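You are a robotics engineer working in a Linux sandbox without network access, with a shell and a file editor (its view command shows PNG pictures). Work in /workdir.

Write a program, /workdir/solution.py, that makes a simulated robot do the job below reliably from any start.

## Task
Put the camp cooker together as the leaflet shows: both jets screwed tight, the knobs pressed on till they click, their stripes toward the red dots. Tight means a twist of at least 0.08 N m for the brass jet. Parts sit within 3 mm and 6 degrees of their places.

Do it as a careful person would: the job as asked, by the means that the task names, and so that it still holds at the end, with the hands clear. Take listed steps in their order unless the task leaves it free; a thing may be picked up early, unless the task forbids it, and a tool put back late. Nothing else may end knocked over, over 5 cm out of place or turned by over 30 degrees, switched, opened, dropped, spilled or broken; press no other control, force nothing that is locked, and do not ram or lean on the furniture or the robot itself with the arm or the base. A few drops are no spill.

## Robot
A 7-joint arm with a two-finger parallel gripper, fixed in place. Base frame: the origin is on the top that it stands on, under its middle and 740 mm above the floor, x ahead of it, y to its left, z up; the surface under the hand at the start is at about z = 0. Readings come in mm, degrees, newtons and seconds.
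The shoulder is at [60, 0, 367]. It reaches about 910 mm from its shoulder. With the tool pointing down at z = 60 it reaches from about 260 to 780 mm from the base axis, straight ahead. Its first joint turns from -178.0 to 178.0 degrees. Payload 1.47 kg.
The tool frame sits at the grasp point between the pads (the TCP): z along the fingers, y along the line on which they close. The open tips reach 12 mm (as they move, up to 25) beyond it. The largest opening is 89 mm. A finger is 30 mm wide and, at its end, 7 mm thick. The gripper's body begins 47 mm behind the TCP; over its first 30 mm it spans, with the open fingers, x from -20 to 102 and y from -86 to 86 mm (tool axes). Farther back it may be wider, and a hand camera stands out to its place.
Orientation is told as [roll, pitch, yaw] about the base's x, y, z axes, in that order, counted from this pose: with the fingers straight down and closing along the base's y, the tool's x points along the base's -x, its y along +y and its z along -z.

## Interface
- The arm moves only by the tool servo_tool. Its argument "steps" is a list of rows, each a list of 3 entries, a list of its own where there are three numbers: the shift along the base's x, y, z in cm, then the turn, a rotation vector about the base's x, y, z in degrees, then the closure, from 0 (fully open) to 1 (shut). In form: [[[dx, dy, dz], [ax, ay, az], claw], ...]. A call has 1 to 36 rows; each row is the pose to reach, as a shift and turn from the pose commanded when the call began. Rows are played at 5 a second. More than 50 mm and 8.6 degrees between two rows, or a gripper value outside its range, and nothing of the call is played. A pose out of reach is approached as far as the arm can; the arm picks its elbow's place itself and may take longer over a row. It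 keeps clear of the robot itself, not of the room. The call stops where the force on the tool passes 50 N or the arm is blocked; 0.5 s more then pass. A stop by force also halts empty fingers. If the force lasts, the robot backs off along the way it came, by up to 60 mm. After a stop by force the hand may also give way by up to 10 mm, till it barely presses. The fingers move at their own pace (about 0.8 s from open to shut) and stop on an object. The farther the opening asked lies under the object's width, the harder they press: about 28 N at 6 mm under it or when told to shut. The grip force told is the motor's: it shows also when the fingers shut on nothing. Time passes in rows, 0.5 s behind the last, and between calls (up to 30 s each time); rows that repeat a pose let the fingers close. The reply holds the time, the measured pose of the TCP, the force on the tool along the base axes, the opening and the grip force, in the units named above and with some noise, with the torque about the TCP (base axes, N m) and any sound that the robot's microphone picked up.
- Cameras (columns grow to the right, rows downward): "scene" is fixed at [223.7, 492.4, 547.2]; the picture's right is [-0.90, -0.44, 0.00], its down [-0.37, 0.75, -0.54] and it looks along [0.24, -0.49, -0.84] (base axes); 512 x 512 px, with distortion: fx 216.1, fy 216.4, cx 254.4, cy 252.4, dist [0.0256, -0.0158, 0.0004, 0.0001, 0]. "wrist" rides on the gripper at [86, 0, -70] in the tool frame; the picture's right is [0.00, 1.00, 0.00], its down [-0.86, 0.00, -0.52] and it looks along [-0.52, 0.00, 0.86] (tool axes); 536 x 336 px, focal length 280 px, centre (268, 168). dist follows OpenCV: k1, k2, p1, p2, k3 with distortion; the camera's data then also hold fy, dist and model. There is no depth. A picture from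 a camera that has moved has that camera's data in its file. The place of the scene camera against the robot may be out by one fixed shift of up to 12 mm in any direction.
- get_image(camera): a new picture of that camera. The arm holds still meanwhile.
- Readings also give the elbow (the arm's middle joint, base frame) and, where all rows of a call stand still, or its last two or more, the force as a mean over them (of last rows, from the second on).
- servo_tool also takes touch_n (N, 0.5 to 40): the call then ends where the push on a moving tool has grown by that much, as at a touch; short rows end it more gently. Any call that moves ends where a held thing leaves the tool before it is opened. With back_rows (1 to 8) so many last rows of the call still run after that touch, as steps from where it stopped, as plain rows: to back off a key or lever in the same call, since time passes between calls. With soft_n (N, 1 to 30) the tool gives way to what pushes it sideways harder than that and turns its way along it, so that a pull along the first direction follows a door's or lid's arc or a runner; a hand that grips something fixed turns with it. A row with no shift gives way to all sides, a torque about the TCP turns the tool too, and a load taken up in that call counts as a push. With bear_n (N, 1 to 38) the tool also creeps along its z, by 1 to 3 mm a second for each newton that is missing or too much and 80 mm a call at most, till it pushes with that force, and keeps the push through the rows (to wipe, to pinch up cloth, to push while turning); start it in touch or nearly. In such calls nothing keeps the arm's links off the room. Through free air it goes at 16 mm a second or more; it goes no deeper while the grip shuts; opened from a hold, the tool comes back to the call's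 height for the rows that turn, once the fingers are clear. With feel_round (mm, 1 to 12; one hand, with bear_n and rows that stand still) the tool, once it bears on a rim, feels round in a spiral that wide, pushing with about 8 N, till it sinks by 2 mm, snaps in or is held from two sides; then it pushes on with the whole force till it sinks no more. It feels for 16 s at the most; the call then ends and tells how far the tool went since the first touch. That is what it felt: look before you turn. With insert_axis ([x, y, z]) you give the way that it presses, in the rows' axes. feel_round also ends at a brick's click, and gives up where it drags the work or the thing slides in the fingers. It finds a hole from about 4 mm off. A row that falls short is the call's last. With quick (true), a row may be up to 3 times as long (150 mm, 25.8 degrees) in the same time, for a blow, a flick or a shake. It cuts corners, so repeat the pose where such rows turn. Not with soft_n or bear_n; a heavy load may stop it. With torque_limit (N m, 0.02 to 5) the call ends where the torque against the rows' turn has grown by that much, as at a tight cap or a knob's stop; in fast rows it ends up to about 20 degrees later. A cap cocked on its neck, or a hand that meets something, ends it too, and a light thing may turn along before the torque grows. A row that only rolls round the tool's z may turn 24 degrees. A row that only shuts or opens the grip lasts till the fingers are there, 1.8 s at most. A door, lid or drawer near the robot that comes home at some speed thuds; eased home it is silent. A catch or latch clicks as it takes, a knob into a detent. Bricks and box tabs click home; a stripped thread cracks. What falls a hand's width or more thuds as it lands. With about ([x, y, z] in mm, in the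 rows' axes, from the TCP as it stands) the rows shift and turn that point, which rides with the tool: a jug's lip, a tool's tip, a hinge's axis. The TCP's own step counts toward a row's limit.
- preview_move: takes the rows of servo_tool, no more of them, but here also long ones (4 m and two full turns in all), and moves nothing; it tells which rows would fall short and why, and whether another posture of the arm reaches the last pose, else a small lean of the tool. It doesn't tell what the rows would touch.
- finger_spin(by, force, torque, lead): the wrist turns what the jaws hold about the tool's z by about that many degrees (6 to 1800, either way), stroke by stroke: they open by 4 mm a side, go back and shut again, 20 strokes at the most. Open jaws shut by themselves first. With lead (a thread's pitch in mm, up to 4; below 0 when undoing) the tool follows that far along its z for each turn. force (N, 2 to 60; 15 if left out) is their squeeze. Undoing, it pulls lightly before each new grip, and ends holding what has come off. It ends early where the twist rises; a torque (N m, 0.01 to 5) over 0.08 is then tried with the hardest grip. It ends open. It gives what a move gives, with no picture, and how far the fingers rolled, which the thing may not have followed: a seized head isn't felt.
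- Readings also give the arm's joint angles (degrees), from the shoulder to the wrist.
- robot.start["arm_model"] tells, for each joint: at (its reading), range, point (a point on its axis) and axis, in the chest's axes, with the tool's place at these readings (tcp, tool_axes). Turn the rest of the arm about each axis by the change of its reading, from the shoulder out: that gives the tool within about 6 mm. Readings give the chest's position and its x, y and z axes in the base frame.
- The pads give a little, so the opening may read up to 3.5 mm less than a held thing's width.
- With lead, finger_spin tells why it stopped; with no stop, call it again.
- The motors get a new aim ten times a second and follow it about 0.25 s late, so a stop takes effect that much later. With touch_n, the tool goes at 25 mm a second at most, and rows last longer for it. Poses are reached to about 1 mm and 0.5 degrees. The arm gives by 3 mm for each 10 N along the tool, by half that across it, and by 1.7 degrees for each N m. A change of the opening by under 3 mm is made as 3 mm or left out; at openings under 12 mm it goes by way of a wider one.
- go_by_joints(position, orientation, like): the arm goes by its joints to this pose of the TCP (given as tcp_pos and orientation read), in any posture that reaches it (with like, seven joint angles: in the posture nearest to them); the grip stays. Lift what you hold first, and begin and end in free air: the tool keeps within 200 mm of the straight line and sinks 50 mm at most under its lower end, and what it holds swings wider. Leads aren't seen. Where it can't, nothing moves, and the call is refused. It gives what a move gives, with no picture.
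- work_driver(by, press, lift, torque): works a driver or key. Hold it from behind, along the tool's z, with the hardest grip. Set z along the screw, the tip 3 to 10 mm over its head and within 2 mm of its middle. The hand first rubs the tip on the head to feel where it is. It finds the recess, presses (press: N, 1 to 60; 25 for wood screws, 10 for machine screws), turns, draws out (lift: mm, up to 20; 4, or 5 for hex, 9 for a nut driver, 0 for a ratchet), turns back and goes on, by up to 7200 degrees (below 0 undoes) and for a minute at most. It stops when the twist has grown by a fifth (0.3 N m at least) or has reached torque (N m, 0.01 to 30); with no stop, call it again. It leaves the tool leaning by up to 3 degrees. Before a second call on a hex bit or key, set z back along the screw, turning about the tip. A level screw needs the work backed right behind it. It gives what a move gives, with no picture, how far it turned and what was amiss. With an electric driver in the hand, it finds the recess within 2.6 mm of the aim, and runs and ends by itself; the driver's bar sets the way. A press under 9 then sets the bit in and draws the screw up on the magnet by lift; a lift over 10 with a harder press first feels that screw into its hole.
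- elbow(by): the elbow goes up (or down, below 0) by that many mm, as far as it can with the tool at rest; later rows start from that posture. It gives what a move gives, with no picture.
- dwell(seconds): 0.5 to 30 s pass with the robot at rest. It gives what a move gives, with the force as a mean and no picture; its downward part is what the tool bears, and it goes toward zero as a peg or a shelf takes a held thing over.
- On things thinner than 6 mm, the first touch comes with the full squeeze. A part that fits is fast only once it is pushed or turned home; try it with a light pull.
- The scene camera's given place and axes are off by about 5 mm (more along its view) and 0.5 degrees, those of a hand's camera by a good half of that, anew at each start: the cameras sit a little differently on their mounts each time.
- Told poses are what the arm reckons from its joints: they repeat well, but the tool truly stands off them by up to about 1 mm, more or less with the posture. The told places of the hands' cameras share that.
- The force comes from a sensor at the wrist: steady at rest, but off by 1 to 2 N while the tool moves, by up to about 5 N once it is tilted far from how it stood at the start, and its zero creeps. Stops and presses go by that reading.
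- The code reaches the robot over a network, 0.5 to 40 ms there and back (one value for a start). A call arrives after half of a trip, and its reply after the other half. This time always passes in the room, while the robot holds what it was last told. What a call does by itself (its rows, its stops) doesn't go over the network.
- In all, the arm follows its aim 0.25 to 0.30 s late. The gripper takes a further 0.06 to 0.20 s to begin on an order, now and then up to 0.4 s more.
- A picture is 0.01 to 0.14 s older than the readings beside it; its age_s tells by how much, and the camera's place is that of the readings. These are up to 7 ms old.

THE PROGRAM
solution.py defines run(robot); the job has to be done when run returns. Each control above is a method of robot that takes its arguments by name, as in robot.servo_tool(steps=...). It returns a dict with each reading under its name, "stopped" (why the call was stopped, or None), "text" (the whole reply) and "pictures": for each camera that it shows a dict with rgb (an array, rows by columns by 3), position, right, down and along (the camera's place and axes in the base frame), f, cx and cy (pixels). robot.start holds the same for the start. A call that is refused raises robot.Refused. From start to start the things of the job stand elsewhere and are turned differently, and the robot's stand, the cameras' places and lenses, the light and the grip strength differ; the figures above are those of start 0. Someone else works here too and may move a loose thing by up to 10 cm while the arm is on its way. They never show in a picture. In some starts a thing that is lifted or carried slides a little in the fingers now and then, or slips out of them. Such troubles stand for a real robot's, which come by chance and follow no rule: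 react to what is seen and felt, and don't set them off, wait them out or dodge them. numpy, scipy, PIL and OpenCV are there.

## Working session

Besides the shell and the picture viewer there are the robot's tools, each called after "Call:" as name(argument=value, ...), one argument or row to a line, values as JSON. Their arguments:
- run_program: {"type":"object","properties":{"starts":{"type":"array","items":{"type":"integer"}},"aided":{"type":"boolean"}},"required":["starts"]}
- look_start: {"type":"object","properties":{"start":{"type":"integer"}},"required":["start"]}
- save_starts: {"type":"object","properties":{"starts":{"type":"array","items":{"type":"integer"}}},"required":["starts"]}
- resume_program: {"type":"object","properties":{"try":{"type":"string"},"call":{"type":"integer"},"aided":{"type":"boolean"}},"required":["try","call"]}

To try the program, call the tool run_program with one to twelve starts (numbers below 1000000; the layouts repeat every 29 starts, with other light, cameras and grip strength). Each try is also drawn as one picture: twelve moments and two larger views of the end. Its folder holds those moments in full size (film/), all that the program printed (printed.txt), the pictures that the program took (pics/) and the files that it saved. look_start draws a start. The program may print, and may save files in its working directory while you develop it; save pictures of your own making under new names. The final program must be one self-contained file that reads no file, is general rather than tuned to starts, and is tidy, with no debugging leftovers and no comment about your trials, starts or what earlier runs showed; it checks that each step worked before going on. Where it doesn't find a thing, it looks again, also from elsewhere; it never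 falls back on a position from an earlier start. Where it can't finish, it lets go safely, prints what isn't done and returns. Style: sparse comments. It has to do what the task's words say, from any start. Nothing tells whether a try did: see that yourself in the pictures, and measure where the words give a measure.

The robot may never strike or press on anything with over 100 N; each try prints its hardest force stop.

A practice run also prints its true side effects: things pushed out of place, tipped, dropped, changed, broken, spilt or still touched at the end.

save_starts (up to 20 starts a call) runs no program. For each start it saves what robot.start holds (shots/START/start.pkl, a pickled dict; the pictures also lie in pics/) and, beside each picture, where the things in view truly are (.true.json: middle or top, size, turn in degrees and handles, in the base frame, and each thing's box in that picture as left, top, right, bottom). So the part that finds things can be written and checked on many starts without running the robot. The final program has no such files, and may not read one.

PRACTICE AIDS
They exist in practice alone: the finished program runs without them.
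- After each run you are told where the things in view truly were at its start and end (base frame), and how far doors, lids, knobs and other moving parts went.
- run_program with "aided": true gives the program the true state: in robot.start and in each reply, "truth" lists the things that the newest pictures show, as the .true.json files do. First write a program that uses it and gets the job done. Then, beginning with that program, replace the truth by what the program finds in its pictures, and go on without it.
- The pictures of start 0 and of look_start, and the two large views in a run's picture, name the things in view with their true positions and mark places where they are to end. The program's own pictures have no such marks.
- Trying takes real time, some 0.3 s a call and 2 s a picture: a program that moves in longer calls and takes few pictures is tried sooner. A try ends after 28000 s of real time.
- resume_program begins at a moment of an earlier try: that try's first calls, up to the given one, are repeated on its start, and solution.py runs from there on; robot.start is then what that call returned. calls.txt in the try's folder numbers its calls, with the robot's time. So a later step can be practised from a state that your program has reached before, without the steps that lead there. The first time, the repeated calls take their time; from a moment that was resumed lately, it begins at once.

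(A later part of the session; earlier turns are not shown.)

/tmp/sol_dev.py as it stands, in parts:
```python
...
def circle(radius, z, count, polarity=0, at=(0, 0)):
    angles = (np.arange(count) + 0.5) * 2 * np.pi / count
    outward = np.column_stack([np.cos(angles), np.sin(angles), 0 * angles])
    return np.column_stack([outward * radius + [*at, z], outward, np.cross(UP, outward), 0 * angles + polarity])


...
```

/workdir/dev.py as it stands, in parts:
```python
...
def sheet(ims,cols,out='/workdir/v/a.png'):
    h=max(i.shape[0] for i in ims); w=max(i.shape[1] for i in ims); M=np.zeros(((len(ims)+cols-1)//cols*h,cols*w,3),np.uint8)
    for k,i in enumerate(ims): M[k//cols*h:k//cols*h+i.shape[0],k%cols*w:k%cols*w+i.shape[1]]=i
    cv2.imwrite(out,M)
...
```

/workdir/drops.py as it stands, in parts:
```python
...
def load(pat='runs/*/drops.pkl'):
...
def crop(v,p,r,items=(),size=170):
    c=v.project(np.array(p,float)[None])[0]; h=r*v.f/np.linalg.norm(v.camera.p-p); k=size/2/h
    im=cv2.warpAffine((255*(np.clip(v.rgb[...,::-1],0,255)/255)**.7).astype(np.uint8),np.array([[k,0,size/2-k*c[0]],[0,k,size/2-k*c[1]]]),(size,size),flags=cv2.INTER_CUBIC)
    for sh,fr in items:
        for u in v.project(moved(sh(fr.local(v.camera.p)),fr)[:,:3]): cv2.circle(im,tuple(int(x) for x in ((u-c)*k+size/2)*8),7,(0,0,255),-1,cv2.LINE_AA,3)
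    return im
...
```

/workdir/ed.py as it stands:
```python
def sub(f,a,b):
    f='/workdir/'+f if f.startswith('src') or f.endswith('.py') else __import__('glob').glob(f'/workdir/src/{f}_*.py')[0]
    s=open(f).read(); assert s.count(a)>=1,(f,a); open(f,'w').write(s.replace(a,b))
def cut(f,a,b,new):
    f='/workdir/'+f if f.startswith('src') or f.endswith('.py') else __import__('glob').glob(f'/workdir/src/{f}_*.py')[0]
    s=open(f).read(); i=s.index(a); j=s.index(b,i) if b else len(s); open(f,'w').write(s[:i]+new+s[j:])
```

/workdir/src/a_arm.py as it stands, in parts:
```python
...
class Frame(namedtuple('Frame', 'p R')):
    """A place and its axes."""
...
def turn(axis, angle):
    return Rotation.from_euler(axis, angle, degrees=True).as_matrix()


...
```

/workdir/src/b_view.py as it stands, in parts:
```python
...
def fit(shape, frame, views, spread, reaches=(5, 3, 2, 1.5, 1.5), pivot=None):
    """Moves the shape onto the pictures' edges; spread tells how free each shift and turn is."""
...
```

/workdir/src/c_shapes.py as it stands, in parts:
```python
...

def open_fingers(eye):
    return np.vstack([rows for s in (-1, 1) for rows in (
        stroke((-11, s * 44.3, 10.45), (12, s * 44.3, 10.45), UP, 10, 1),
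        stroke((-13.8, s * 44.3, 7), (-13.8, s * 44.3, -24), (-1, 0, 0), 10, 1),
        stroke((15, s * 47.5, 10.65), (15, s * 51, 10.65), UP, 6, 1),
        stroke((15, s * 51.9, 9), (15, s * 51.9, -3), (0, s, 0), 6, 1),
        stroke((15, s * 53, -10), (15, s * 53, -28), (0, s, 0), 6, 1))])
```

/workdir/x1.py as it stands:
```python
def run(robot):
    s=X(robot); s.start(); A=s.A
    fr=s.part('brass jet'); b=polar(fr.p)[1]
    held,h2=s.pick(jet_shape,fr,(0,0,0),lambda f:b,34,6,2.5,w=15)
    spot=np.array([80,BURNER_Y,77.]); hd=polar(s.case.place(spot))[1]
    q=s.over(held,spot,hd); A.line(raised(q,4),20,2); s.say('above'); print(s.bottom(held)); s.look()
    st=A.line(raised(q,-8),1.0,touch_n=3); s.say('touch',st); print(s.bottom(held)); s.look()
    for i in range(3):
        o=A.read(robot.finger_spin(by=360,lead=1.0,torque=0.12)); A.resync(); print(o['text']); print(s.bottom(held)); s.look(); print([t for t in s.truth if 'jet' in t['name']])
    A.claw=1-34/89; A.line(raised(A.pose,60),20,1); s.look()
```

View /workdir/v/a.png

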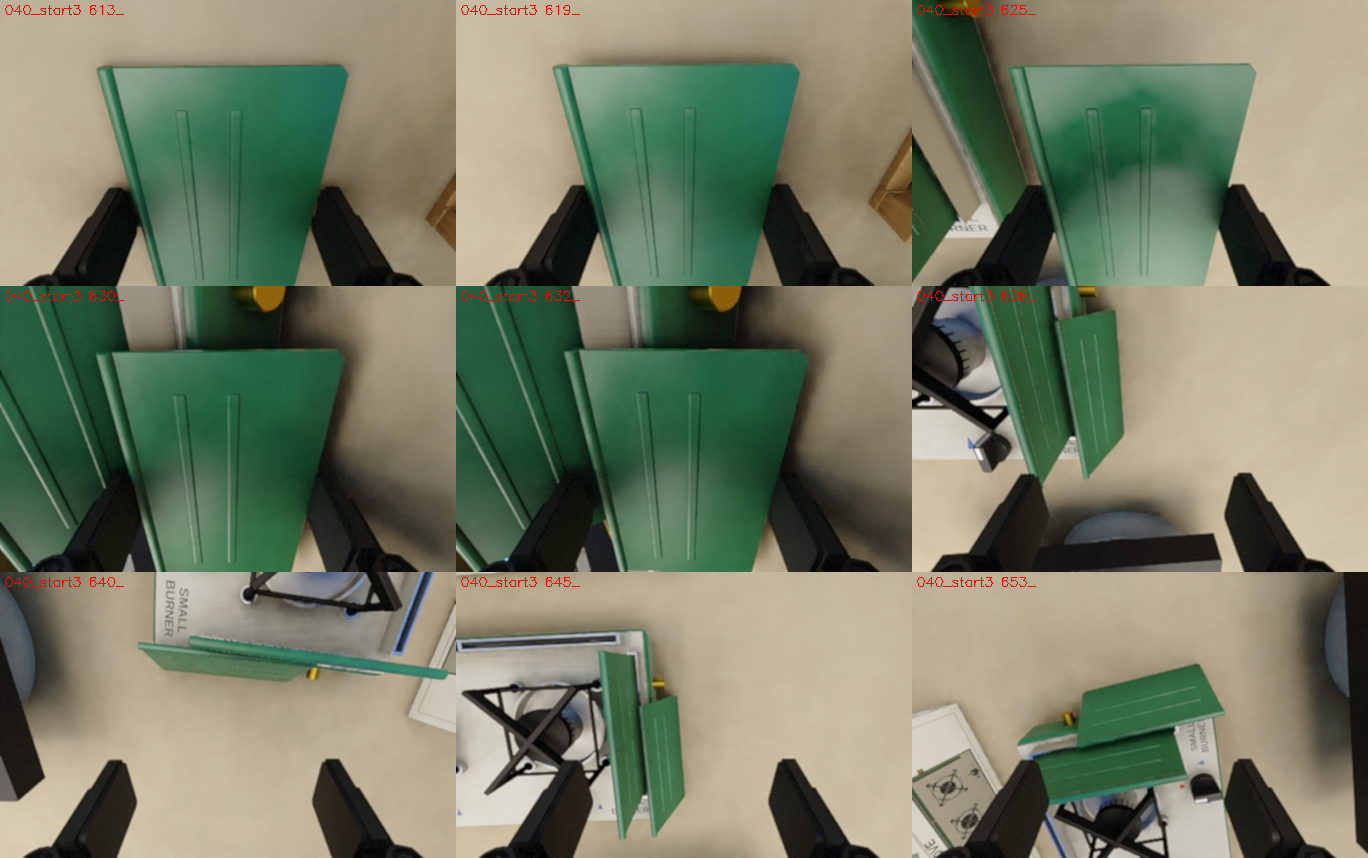

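```bash
cd /workdir && cp /tmp/x1.py xflat.py
./py <<'E'
from ed import *
sub('c','''def open_fingers(eye):''','''def drum(*profile):
    return np.vstack([circle(radius, z, 24)[:, :3] for radius, z in profile])


def box(half_x, half_y, low, high):
    return np.array([(x, y, z) for x in (-half_x, half_x) for y in (-half_y, half_y) for z in (low, high)], float)


def solid(pieces, polarity=0, count=40):
    """The silhouette, from any side, of a part made of convex pieces that are given by their corners."""
    def shape(eye):
        sight = -eye / np.linalg.norm(eye)
        across = np.linalg.svd(sight[None])[2][1]
        plane = np.column_stack([across, np.cross(sight, across)])

        def flat(points):
            return (1000 * (points - eye) @ plane / ((points - eye) @ sight)[:, None]).astype(np.float32)

        hulls, rows = [piece[cv2.convexHull(flat(piece), returnPoints=False)[:, 0]] for piece in pieces], []
        for hull in hulls:
            ways = np.roll(hull, -1, 0) - hull
            ends = np.cumsum([0, *np.linalg.norm(ways @ plane, axis=1)])
            share, index = np.modf(np.interp(np.linspace(0, ends[-1], count, endpoint=False), ends, np.arange(len(ends))))
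            along = ways[index.astype(int)]
            points = hull[index.astype(int)] + share[:, None] * along
            outward = np.cross(along, points - eye)
            hidden = np.zeros(count, bool)
            for other in (flat(other) for other in hulls if other is not hull):
                hidden |= [cv2.pointPolygonTest(other, point, False) > 0 for point in flat(points).tolist()]
            rows.append(np.column_stack([points, *(v / np.linalg.norm(v, axis=1, keepdims=True) for v in (outward, along)),
                                         np.full(count, polarity)])[~hidden])
        return np.vstack(rows)
    return shape


def open_fingers(eye):''')
E
./py <<'E'
from drops import *
import time
D=load()
ims=[]
for i,tl,in ((12,85),(1,22)):
    d=D[i]; best=[]
    sh=solid([drum((22,20),(22,34)),drum((19,0),(19,20))])
    for yaw in range(0,360,20):
        R=turn('z',yaw)@turn('y',tl); f=Frame(np.array(d['truth']['centre'])-R@[0,0,17],R)
        best.append(fit(sh,f,d['views'],(3,3,3,8,8,0),(5,4,3,2,1.5)))
    f,s=max(best,key=lambda b:b[1]); print(f.p,f.tilt,s)
    for r in (18,18.5,19,19.5,20):
        print(r,['%.2f'%fit(solid([drum((22,z),(22,34)),drum((r,0),(r,z))]),f,d['views'],(3,3,3,8,8,0),(3,2,1.5))[1] for z in (14,16,18,20,22,24)])
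    ims+=[crop(v,d['truth']['centre'],36,[(sh,f)],330) for v in d['views']]
t=time.time(); [sh(np.array([10.,100,100])) for _ in range(100)]; print(time.time()-t)
dev.sheet(ims,4)
E
```

```text
[ 494.17 -124.48   26.63] 85.02358586815781 0.7874396135265701
18 ['0.65', '0.67', '0.68', '0.63', '0.63', '0.59']
18.5 ['0.69', '0.71', '0.73', '0.70', '0.69', '0.72']
19 ['0.75', '0.78', '0.80', '0.79', '0.76', '0.74']
19.5 ['0.75', '0.78', '0.83', '0.78', '0.75', '0.75']
20 ['0.75', '0.73', '0.80', '0.75', '0.75', '0.69']
[330.62 -98.46  63.03] 23.695842431310385 0.8323699421965318
18 ['0.77', '0.76', '0.78', '0.82', '0.80', '0.80']
18.5 ['0.78', '0.77', '0.80', '0.84', '0.81', '0.81']
19 ['0.79', '0.79', '0.82', '0.84', '0.82', '0.82']
19.5 ['0.80', '0.82', '0.84', '0.84', '0.84', '0.83']
20 ['0.79', '0.82', '0.83', '0.86', '0.85', '0.82']
0.029290437698364258
```

View /workdir/v/a.png

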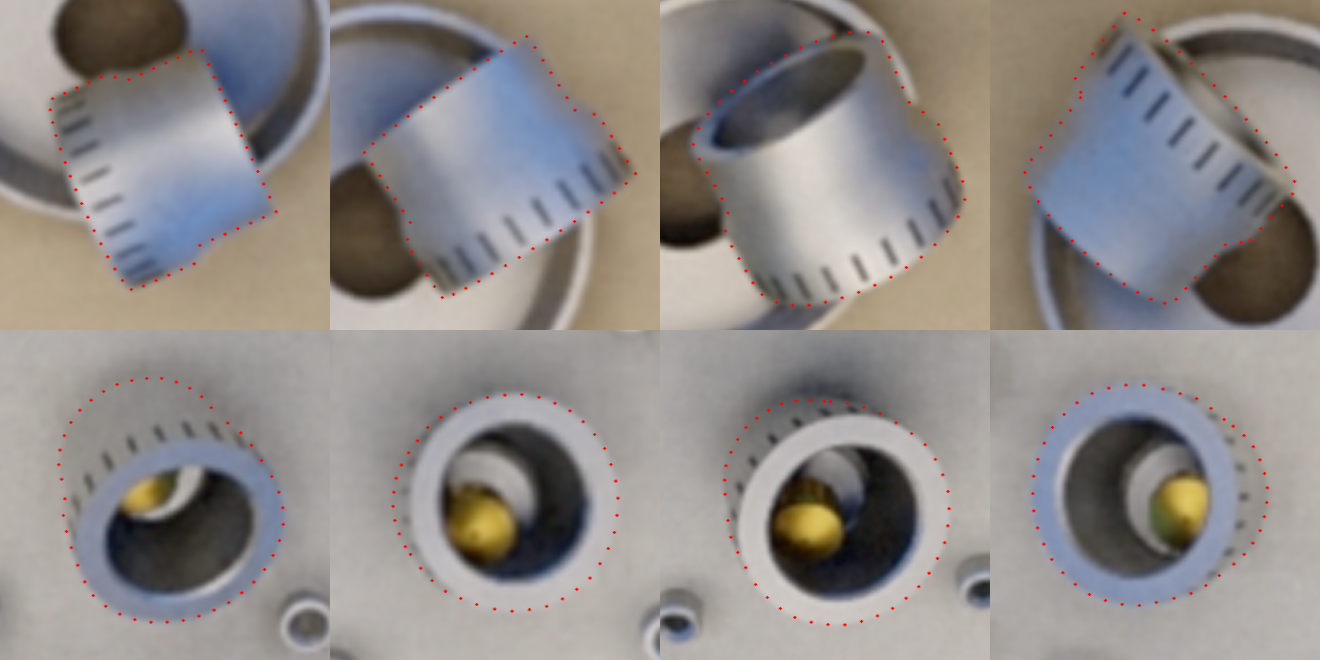

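```bash
cd /workdir && wc -l src/* && cat build.sh
```

```text
  208 src/a_arm.py
  158 src/b_view.py
   95 src/c_shapes.py
   58 src/d_case.py
  112 src/e_parts.py
   89 src/f_find.py
  175 src/g_room.py
  348 src/h_job.py
 1243 total
#!/bin/bash
# usage: build.sh [extra.py]  -> solution.py
cd /workdir; cat src/[a-z]_*.py $1 > solution.py; python3 -c "import solution"
```

```bash
cd /workdir && cat src/a_arm.py src/b_view.py
```

```text
"""Assemble the camp cooker with the hand's camera and the wrist's force sensor.

Lengths are in mm and angles in degrees. A tool pose is a point, a heading (the side
that the hand's camera stands out to), a lean about the closing line, toward the camera,
and a roll to the side.
"""
from collections import namedtuple

import cv2
import numpy as np
from scipy.ndimage import gaussian_filter1d
from scipy.optimize import least_squares
from scipy.sparse import diags
from scipy.sparse.csgraph import dijkstra
from scipy.spatial.transform import Rotation

UP = np.array([0.0, 0.0, 1.0])
SHOULDER = np.array([60.0, 0.0, 367.0])
POST = np.array([-110.0, 160.0, 0.0])
Pose = namedtuple('Pose', 'p heading lean roll', defaults=[0.0])


class Trouble(Exception):
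    """A step did not work."""


class Lost(Trouble):
    """Things are not where they were seen."""


class Frame(namedtuple('Frame', 'p R')):
    """A place and its axes."""

    def place(self, points):
        return np.asarray(points, float) @ self.R.T + self.p

    def local(self, points):
        return (np.asarray(points, float) - self.p) @ self.R

    def __mul__(self, other):
        return Frame(self.place(other.p), self.R @ other.R)

    def inverse(self):
        return Frame(-self.p @ self.R, self.R.T)

    @property
    def yaw(self):
        return np.degrees(np.arctan2(self.R[1, 0], self.R[0, 0]))

    @property
    def tilt(self):
        return np.degrees(np.arccos(min(self.R[2, 2], 1.0)))


def upright(x, y, z=0.0, yaw=0.0):
    return Frame(np.array([x, y, z], float), turn('z', yaw))


def wrap(angle, period=360.0):
    return (angle + period / 2) % period - period / 2


def turn(axis, angle):
    return Rotation.from_euler(axis, angle, degrees=True).as_matrix()


def unit(angle):
    return np.array([np.cos(np.radians(angle)), np.sin(np.radians(angle)), 0.0])


def axes(heading, lean, roll=0.0):
    return turn('ZYX', [heading, lean, roll]) @ np.diag([1.0, -1.0, -1.0])


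def polar(p):
    x, y = p[0] - SHOULDER[0], p[1]
    return np.hypot(x, y), np.degrees(np.arctan2(y, x))


def from_polar(radius, bearing, z):
    return SHOULDER * [1, 1, 0] + radius * unit(bearing) + z * UP


def twist(pose):
    """The roll of the last joint that a pose needs, roughly."""
    return wrap(pose.heading - polar(pose.p)[1])


def raised(pose, dz):
    return pose._replace(p=pose.p + dz * UP)


def wrist_point(pose):
    """Where the sixth joint stands when the elbow is upright."""
    z = tool_at(pose).R[:, 2]
    top = pose.p - 247 * z
    out = unit(polar(top)[1])
    out = out - z * (out @ z)
    return top - 76 * out / np.linalg.norm(out)


def strain(pose):
    """By how much a pose is too near, too far, or brings the elbow too close to the stand's post."""
    wrist = wrist_point(pose)
    (radius, bearing), span = polar(wrist), np.linalg.norm(wrist - SHOULDER)
    rise = np.arctan2(wrist[2] - SHOULDER[2], radius) + np.arccos(np.clip((span ** 2 - 34700) / (595 * span), -1, 1))
    elbow = from_polar(298 * np.cos(rise), bearing, 0)
    return max(0.0, 146 - radius, span - 625, (125 - np.linalg.norm(elbow - POST)) / 2)


def eased(pose):
    """The pose, shifted outward or inward till the arm takes it without strain."""
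    radius, bearing = polar(pose.p)
    while strain(pose) > 0:
        pose = pose._replace(p=pose.p + unit(bearing) * (3 if radius < 450 else -3))
    return pose


def tool_at(pose):
    return Frame(pose.p, axes(*pose[1:]))


def pose_of(tool):
    return Pose(tool.p.copy(), *Rotation.from_matrix(tool.R @ np.diag([1, -1, -1])).as_euler('ZYX', degrees=True))


def straight(a, b, step):
    swing = wrap(np.subtract(b[1:], a[1:]))
    n = int(max(np.linalg.norm(b.p - a.p) / step, np.abs(swing).sum() / 8)) + 1
    return [Pose(a.p + (b.p - a.p) * t, *(a[1:] + swing * t)) for t in np.arange(1, n + 1) / n]


class Arm:
    """Plays absolute poses, keeping track of the pose that is commanded."""

    def __init__(self, robot):
        self.robot = robot
        self.claw, self.heard = 0.0, ''
        self.read(robot.start)
        self.aim = self.tool

    def read(self, reply):
        self.tool = Frame(np.array(reply['tcp_pos'], float), turn('xyz', reply['orientation']) @ np.diag([-1.0, 1.0, -1.0]))
        self.width, self.joints = reply['width'], np.array(reply['joint angles'], float)
        self.force = np.array(reply['wrist_force'], float)
        self.heard += str(reply.get('heard', ''))
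        return reply

    @property
    def pose(self):
        return pose_of(self.aim)

    def play(self, poses, **options):
        """Returns why the arm stopped, or None."""
        tools = [tool_at(pose) for pose in poses]
        for first in range(0, len(tools), 36):
            rows = [[((tool.p - self.aim.p) / 10).tolist(), Rotation.from_matrix(tool.R @ self.aim.R.T).as_rotvec(degrees=True).tolist(),
                     self.claw] for tool in tools[first:first + 36]]
            reply = self.read(self.robot.servo_tool(steps=rows, **options))
            self.aim = tools[first + len(rows) - 1]
            if reply['stopped'] or 'out of reach' in reply['text']:
                self.aim = self.tool
                return reply['stopped'] or 'out of reach'
        return None

    def follow(self, poses):
        stopped = self.play(poses)
        if stopped:
            raise Trouble(stopped)

    def line(self, goal, step=20.0):
        self.follow(straight(self.pose, goal, step) + [goal])

    def touch(self, goal, step=2.0, force=4.0):
        """Moves toward the goal, and tells whether something was in the way."""
        return self.play(straight(self.pose, goal, step), touch_n=force) is not None

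    def feel(self):
        """Bears down lightly and feels round for a hole; tells whether it found one."""
        rows = [[[0, 0, 0], [0, 0, 0], self.claw]] * 2
        reply = self.read(self.robot.servo_tool(steps=rows, bear_n=9, feel_round=4, insert_axis=[0, 0, -1]))
        self.aim = self.tool
        return 'sank' in (reply['stopped'] or '')

    def hop(self, pose, like=None):
        """Goes by the joints, so that the elbow ends upright."""
        orientation = Rotation.from_matrix(tool_at(pose).R @ np.diag([-1, 1, -1])).as_euler('xyz', degrees=True)
        like = like or [polar(pose.p)[1], -20, 0, 140, 0, 50, -twist(pose)]
        reply = self.read(self.robot.go_by_joints(position=pose.p.tolist(), orientation=orientation.tolist(), like=like))
        self.aim = self.tool if reply['stopped'] else tool_at(pose)
        if reply['stopped']:
            raise Trouble(reply['stopped'])
        self.follow([pose])

    def glide(self, way, step):
        """Follows a way round the robot; the elbow sags sideways in a swing, and is set upright again."""
        rows = [row for a, b in zip([self.pose] + way, way) for row in straight(a, b, step)]
        while rows:
            swung = [abs(polar(row.p)[1] - polar(self.aim.p)[1]) > 35 for row in rows]
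            count = swung.index(True) + 1 if any(swung) else len(rows)
            self.follow(rows[:count])
            rows, (first, second, third, *rest) = rows[count:], self.joints.tolist()
            if abs(third) > 14:
                self.hop(self.pose, [first + third, second, 0, *rest])

    def jaws(self, opening):
        self.claw = float(np.clip(1 - opening / 89.0, 0, 1))
        self.play([self.pose])


# ---------------------------------------------------------------- pictures

def finger_reach(opening):
    """How far the fingertips reach beyond the TCP."""
    return np.sqrt(55.0 ** 2 - ((opening - 18) / 2) ** 2) - 30


class View:
    """One picture of the hand's camera, and what is read from it."""

    def __init__(self, picture, tool, opening):
        self.rgb = cv2.GaussianBlur(picture['rgb'].astype(np.float32), (0, 0), 0.6)
        self.rgb *= np.clip(155 / (np.percentile(self.rgb[..., 1], 90) + 1), 0.8, 6)
        R = np.column_stack([picture[k] for k in ('right', 'down', 'along')])
        self.told = Frame(np.array(picture['position'], float), Rotation.from_matrix(R).as_matrix())
        self.wrist = Frame(tool.p, np.column_stack([turn('z', polar(tool.p)[1])[:, :2], tool.R[:, 2]]))
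        self.camera, self.tool, self.told_tool = self.told, tool, tool
        self.f, self.centre = picture['f'], np.array([picture['cx'], picture['cy']]) - 0.5
        self.opening = opening
        self.correct(np.zeros(9))

    def correct(self, mount):
        """Applies the camera's shift and turn on its mount and the wrist's error, and masks the fingers."""
        self.tool, camera = (nudged(f, np.r_[0, 0, 0, mount[6:]], self.wrist) for f in (self.told_tool, self.told))
        self.camera = nudged(camera, mount[:6], camera)
        self.free = np.zeros(self.rgb.shape[:2], np.float32)
        self.free[4:-4, 4:-4] = 1
        inner, tip = self.opening / 2, finger_reach(self.opening)
        margin = 0.7 if mount.any() else 3.0
        for side in (-1, 1):
            corners = [(x * (15 + margin), side * (inner + y), tip + z) for x in (-1, 1)
                       for y, z in ((-margin, margin), (7 + margin, margin), (16 + margin, -20), (-margin, -60), (34, -60))]
            hull = cv2.convexHull(self.project(self.tool.place(corners)).round().astype(np.int32))
            cv2.fillConvexPoly(self.free, hull, 0)

    def project(self, points):
        q = self.camera.local(points)
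        return q[..., :2] / np.maximum(q[..., 2:], 1.0) * self.f + self.centre

    def on_plane(self, pixels, z):
        rays = np.insert((np.asarray(pixels) - self.centre) / self.f, 2, 1, axis=-1) @ self.camera.R.T
        return self.camera.p + rays * ((z - self.camera.p[2]) / np.minimum(rays[..., 2:], -1e-3))

    @staticmethod
    def sample(image, pixels, mode=cv2.INTER_LINEAR):
        maps = np.atleast_2d(pixels.T).T.astype(np.float32).reshape(len(pixels), -1, 2)
        return cv2.remap(image, maps, None, mode).reshape(pixels.shape[:-1] + image.shape[2:])

    def sees(self, points):
        return self.sample(self.free, self.project(points), cv2.INTER_NEAREST) > 0

    def edges(self, rows, reach):
        """Looks across each model edge for the picture's edge: its pixel, normal and strength."""
        points, outward, along, polarity = rows[:, :3], rows[:, 3:6], rows[:, 6:9], rows[:, 9:]
        at = self.project(points)
        normal = (self.project(points + 0.1 * along) - at)[:, ::-1] * [-1, 1]
        normal /= np.linalg.norm(normal, axis=1, keepdims=True) + 1e-9
        normal *= np.where(((self.project(points + 0.1 * outward) - at) * normal).sum(1, keepdims=True) < 0, -1, 1)
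        offsets = np.arange(-reach - 1, reach + 1.01, 0.5)
        profile = self.sample(self.rgb, at[:, None] + offsets[:, None] * normal[:, None], cv2.INTER_CUBIC)
        step, offsets = profile[:, 2:] - profile[:, :-2], offsets[1:-1]
        slope = np.where(polarity == 0, np.sqrt((step ** 2).mean(2)), polarity * step.mean(2))
        peak = (slope[:, 1:-1] >= slope[:, 2:]) & (slope[:, 1:-1] > slope[:, :-2])
        merit = peak * np.sqrt(np.maximum(slope[:, 1:-1], 0)) * np.exp(-0.7 * (offsets[1:-1] / reach) ** 2)
        k = merit.argmax(1) + 1
        a, b, c = (slope[np.arange(len(k)), k + i] for i in (-1, 0, 1))
        found = at + normal * (offsets[k] + np.clip(0.25 * (a - c) / (a - 2 * b + c - 1e-6), -0.5, 0.5))[:, None]
        return found, normal, b * (merit.max(1) > 0)


def moved(rows, frame):
    return np.column_stack([frame.place(rows[:, :3]), rows[:, 3:6] @ frame.R.T, rows[:, 6:9] @ frame.R.T, rows[:, 9]])


def match(view, shape, frame, reach, masked=True):
    """The shape's points that have an edge near, their misses in pixels, the misses' gradients, and the count in view."""
    rows = moved(shape(frame.local(view.camera.p)), frame)
    rows = rows[view.sees(rows[:, :3]) | (not masked)]
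    if not len(rows):
        return np.zeros((0, 3)), np.zeros(0), np.zeros((0, 3)), 0
    found, normal, strength = view.edges(rows, reach)
    keep = (strength > 5) & ((view.sample(view.free, found, cv2.INTER_NEAREST) > 0) | (not masked))
    points, found, normal = rows[keep, :3], found[keep], normal[keep]
    q = view.camera.local(points)
    gradient = np.column_stack([normal, -(normal * q[:, :2]).sum(1) / q[:, 2]]) * view.f / q[:, 2:]
    return points, ((view.project(points) - found) * normal).sum(1), gradient @ view.camera.R.T, len(rows)


def lever(points, gradient, centre, R):
    """How the misses change with a shift and a turn about the centre, along the axes R."""
    return np.column_stack([gradient @ R, np.radians(np.cross(points - centre, gradient) @ R)])


def robust_step(jacobian, miss, scale, spread, taken):
    step = np.zeros(len(spread))
    stiffness = (0.3 + scale) ** 2 / np.maximum(spread, 1e-4) ** 2
    for i in range(6):
        weighted = jacobian.T / (1 + ((miss + jacobian @ step) / (scale * (3, 2, 1)[min(i, 2)])) ** 2) ** 2
        step = -np.linalg.solve(weighted @ jacobian + np.diag(stiffness), weighted @ miss + stiffness * taken)
    return step


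def nudged(frame, step, pivot):
    R = Rotation.from_rotvec(pivot.R @ step[3:], degrees=True).as_matrix()
    return Frame(pivot.p + pivot.R @ step[:3] + R @ (frame.p - pivot.p), R @ frame.R)


def agreement(shape, frame, views):
    """The share of the shape's visible edges that the pictures show where they should be."""
    found = [match(view, shape, frame, 1.5) for view in views]
    return sum((np.abs(m[1]) < 0.9).sum() for m in found) / max(sum(m[3] for m in found), 12)


def fit(shape, frame, views, spread, reaches=(5, 3, 2, 1.5, 1.5), pivot=None):
    """Moves the shape onto the pictures' edges; spread tells how free each shift and turn is."""
    pivot, taken, start = pivot or frame, np.zeros(6), frame
    for reach in reaches:
        points, miss, gradient = (np.concatenate(part) for part in list(zip(*(match(v, shape, frame, reach) for v in views)))[:3])
        centre = pivot.p + pivot.R @ taken[:3]
        taken = taken + robust_step(lever(points, gradient, centre, pivot.R), miss, reach / 3, np.array(spread, float), taken)
        frame = nudged(start, taken, pivot)
    return frame, agreement(shape, frame, views)


def calibrate(shape, frames, views):
    """Finds the camera's error on its mount, and the shape's place, from where each view alone puts the shape."""
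    spread = np.array([20, 20, 0.3, 1e-3, 1e-3, 5, 3, 3, 3, 0.3, 0.3, 0.3, 0.2, 0.2, 0.7])
    start = upright(*frames[0].p[:2], 0, frames[0].yaw)
    models = [shape(alone.local(view.camera.p))[:, :3] for view, alone in zip(views, frames)]
    models = [model[view.sees(alone.place(model))] for view, alone, model in zip(views, frames, models)]
    pixels = [view.project(alone.place(model)) for view, alone, model in zip(views, frames, models)]

    def apply(x):
        for view in views:
            view.correct(x[6:])
        return nudged(start, x[:6], start)

    def misses(x):
        frame = apply(x * spread)
        return np.concatenate([x] + [0.1 * (v.project(frame.place(m)) - u).ravel() for v, m, u in zip(views, models, pixels)])

    taken = least_squares(misses, np.zeros(15), max_nfev=8).x * spread
    for reach in (4, 4, 3, 2, 1.5, 1.5):
        frame, jacobians, offsets = apply(taken), [], []
        for view in views:
            points, miss, gradient, _ = match(view, shape, frame, reach)
            jacobians.append(np.column_stack([lever(points, gradient, frame.p, start.R),
                                              -lever(points, gradient, *view.camera),
                                              -lever(points, gradient, *view.wrist)[:, 3:]]))
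            offsets.append(miss)
            points, miss, gradient, _ = match(view, open_fingers, view.tool, reach, masked=False)
            jacobians.append(np.pad(-lever(points, gradient, *view.camera), ((0, 0), (6, 3))))
            offsets.append(miss)
        taken = taken + robust_step(np.vstack(jacobians), np.concatenate(offsets), reach / 3, spread, taken)
    frame = apply(taken)
    return upright(*frame.p[:2], 0, frame.yaw), taken[6:]
```

```bash
cd /workdir && cat src/c_shapes.py src/d_case.py
```

```text
# ---------------------------------------------------------------- shapes
# A shape maps the eye's place to rows of: point, outward, along, polarity (1: darker inside).

def circle(radius, z, count, polarity=0, at=(0, 0)):
    angles = (np.arange(count) + 0.5) * 2 * np.pi / count
    outward = np.column_stack([np.cos(angles), np.sin(angles), 0 * angles])
    return np.column_stack([outward * radius + [*at, z], outward, np.cross(UP, outward), 0 * angles + polarity])


def stroke(a, b, outward, count, polarity):
    a, b = np.array(a, float), np.array(b, float)
    points = np.linspace(a, b, count + 2)[1:-1]
    return np.column_stack([points, np.tile([*outward, *(b - a) / np.linalg.norm(b - a), polarity], (count, 1))])


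def polygon(corners, z, counts, polarity):
    points = [np.array([*c, z], float) for c in corners]
    return np.vstack([stroke(a, b, np.cross(b - a, UP) / np.linalg.norm(b - a), n, polarity)
                      for a, b, n in zip(points, points[1:] + points[:1], counts * 2)])


def rectangle(x, y, half_x, half_y, z, counts, polarity):
    return polygon([(x - half_x, y - half_y), (x + half_x, y - half_y), (x + half_x, y + half_y), (x - half_x, y + half_y)],
                   z, counts, polarity)


def outline(eye, profile, count, polarity):
    """The silhouette, from above, of a turned part with the given radii at the given heights."""
    rings = np.array([circle(radius, z, count, polarity) for radius, z in profile])
    slant = ((rings[..., :3] - eye) * rings[..., 3:6]).sum(2) / (eye[2] - rings[..., 2])
    return rings[slant.argmax(0), np.arange(count)]


def rod(eye, a, b, radius, count, polarity=1):
    a, b = np.array(a, float), np.array(b, float)
    side = np.cross(b - a, a - eye)
    side /= np.linalg.norm(side) + 1e-9
    return np.vstack([stroke(a + s * radius * side, b + s * radius * side, s * side, count, polarity) for s in (-1, 1)])


def bar(eye, a, b, half_width, height, count):
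    """The silhouette of a level bar whose top runs from a to b."""
    a, b = np.array(a, float), np.array(b, float)
    side = np.cross(b - a, UP) / np.linalg.norm(b - a)
    rows = []
    for outward in (side, -side):
        shift = outward * half_width - UP * height * ((eye - a) @ outward > half_width)
        rows.append(stroke(a + shift, b + shift, outward, count, 1))
    return np.vstack(rows)


def drum(*profile):
    return np.vstack([circle(radius, z, 24)[:, :3] for radius, z in profile])


def box(half_x, half_y, low, high):
    return np.array([(x, y, z) for x in (-half_x, half_x) for y in (-half_y, half_y) for z in (low, high)], float)


def solid(pieces, polarity=0, count=40):
    """The silhouette, from any side, of a part made of convex pieces that are given by their corners."""
    def shape(eye):
        sight = -eye / np.linalg.norm(eye)
        across = np.linalg.svd(sight[None])[2][1]
        plane = np.column_stack([across, np.cross(sight, across)])

        def flat(points):
            return (1000 * (points - eye) @ plane / ((points - eye) @ sight)[:, None]).astype(np.float32)

        hulls, rows = [piece[cv2.convexHull(flat(piece), returnPoints=False)[:, 0]] for piece in pieces], []
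        for hull in hulls:
            ways = np.roll(hull, -1, 0) - hull
            ends = np.cumsum([0, *np.linalg.norm(ways @ plane, axis=1)])
            share, index = np.modf(np.interp(np.linspace(0, ends[-1], count, endpoint=False), ends, np.arange(len(ends))))
            along = ways[index.astype(int)]
            points = hull[index.astype(int)] + share[:, None] * along
            outward = np.cross(along, points - eye)
            hidden = np.zeros(count, bool)
            for other in (flat(other) for other in hulls if other is not hull):
                hidden |= [cv2.pointPolygonTest(other, point, False) > 0 for point in flat(points).tolist()]
            rows.append(np.column_stack([points, *(v / np.linalg.norm(v, axis=1, keepdims=True) for v in (outward, along)),
                                         np.full(count, polarity)])[~hidden])
        return np.vstack(rows)
    return shape


def open_fingers(eye):
    return np.vstack([rows for s in (-1, 1) for rows in (
        stroke((-11, s * 44.3, 10.45), (12, s * 44.3, 10.45), UP, 10, 1),
        stroke((-13.8, s * 44.3, 7), (-13.8, s * 44.3, -24), (-1, 0, 0), 10, 1),
        stroke((15, s * 47.5, 10.65), (15, s * 51, 10.65), UP, 6, 1),
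        stroke((15, s * 51.9, 9), (15, s * 51.9, -3), (0, s, 0), 6, 1),
        stroke((15, s * 53, -10), (15, s * 53, -28), (0, s, 0), 6, 1))])


DECK, BURNER_Y, SPINDLE_Y, DOT_Y = 55.3, 9.1, -85.0, -62.0
SIDES = (-80.0, 80.0)
SLOTS = ((-159.9, 5.1, 90.0), (159.9, 5.1, 90.0), (-75.9, 91.0, 0.0), (75.9, 91.0, 0.0))
SLOT_TOP = 73.1
CORNERS = ((41, 41), (-41, 41), (-41, -41), (41, -41))


def case_edges():
    rows = [stroke((-160, -104.4, DECK), (160, -104.4, DECK), (0, -1, 0), 24, -1)]
    for x in SIDES:
        rows += [circle(2.9, DECK, 12, 1, (x, DOT_Y)), circle(8, DECK, 16, 1, (x, SPINDLE_Y)),
                 polygon([(x - 30.6, -90.75), (x - 21.2, -90.75), (x - 25.9, -76)], DECK, [3, 4, 4], 1),
                 polygon([(x + 23.3, -89.8), (x + 28.5, -89.8), (x + 25.9, -81.5)], DECK, [2, 3, 3], 1)]
        rows += [circle(5.1, 63.1, 10, 1, (x + dx, BURNER_Y + dy)) for dx, dy in CORNERS]
    for x, y, yaw in SLOTS:
        rows.append(moved(rectangle(0, 0, 71, 2.9, SLOT_TOP, [16, 2], 1), upright(x, y, 0, yaw)))
    return np.vstack(rows)


CASE_EDGES = case_edges()


def case_shape(eye):
    return CASE_EDGES


def marks(view):
    """The red and the blue spots of a picture, as places on the deck."""
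    red, green, blue = view.rgb.transpose(2, 0, 1)
    spots = []
    for tint in ((red - np.maximum(green, blue)) / (red + 20), (blue - red) / (blue + 20)):
        _, _, stats, centres = cv2.connectedComponentsWithStats(((tint > 0.27) * view.free).astype(np.uint8))
        places = view.on_plane(centres[1:], DECK)
        area = stats[1:, 4] * (np.linalg.norm(places - view.camera.p, axis=1) / view.f) ** 2
        spots.append(places[(stats[1:, 4] >= 3) & (area > 5) & (area < 160)])
    return spots


def find_case(views):
    """Tries every red dot with a blue flame mark at the right distance; the best fit and its agreement."""
    best = None, 0.0
    flame = np.array([-25.9, -85.8 - DOT_Y, 0])
    for view in views:
        dots, flames = marks(view)
        for dot in dots[:40]:
            for way in flames - dot:
                if abs(np.linalg.norm(way) - np.linalg.norm(flame)) > 3.5:
                    continue
                yaw = np.degrees(np.arctan2(way[1], way[0]) - np.arctan2(flame[1], flame[0]))
                for x in SIDES:
                    guess = upright(*(dot - turn('z', yaw) @ [x, DOT_Y, 0])[:2], 0, yaw)
                    frame, _ = fit(case_shape, guess, [view], (10, 10, 4, 0.3, 0.3, 5), (10, 8, 6, 4, 3, 2, 1.5))
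                    merit = (np.abs(match(view, case_shape, frame, 1.5)[1]) < 0.9).sum() / len(CASE_EDGES)
                    if merit > best[1]:
                        best = frame, merit
    return best
```

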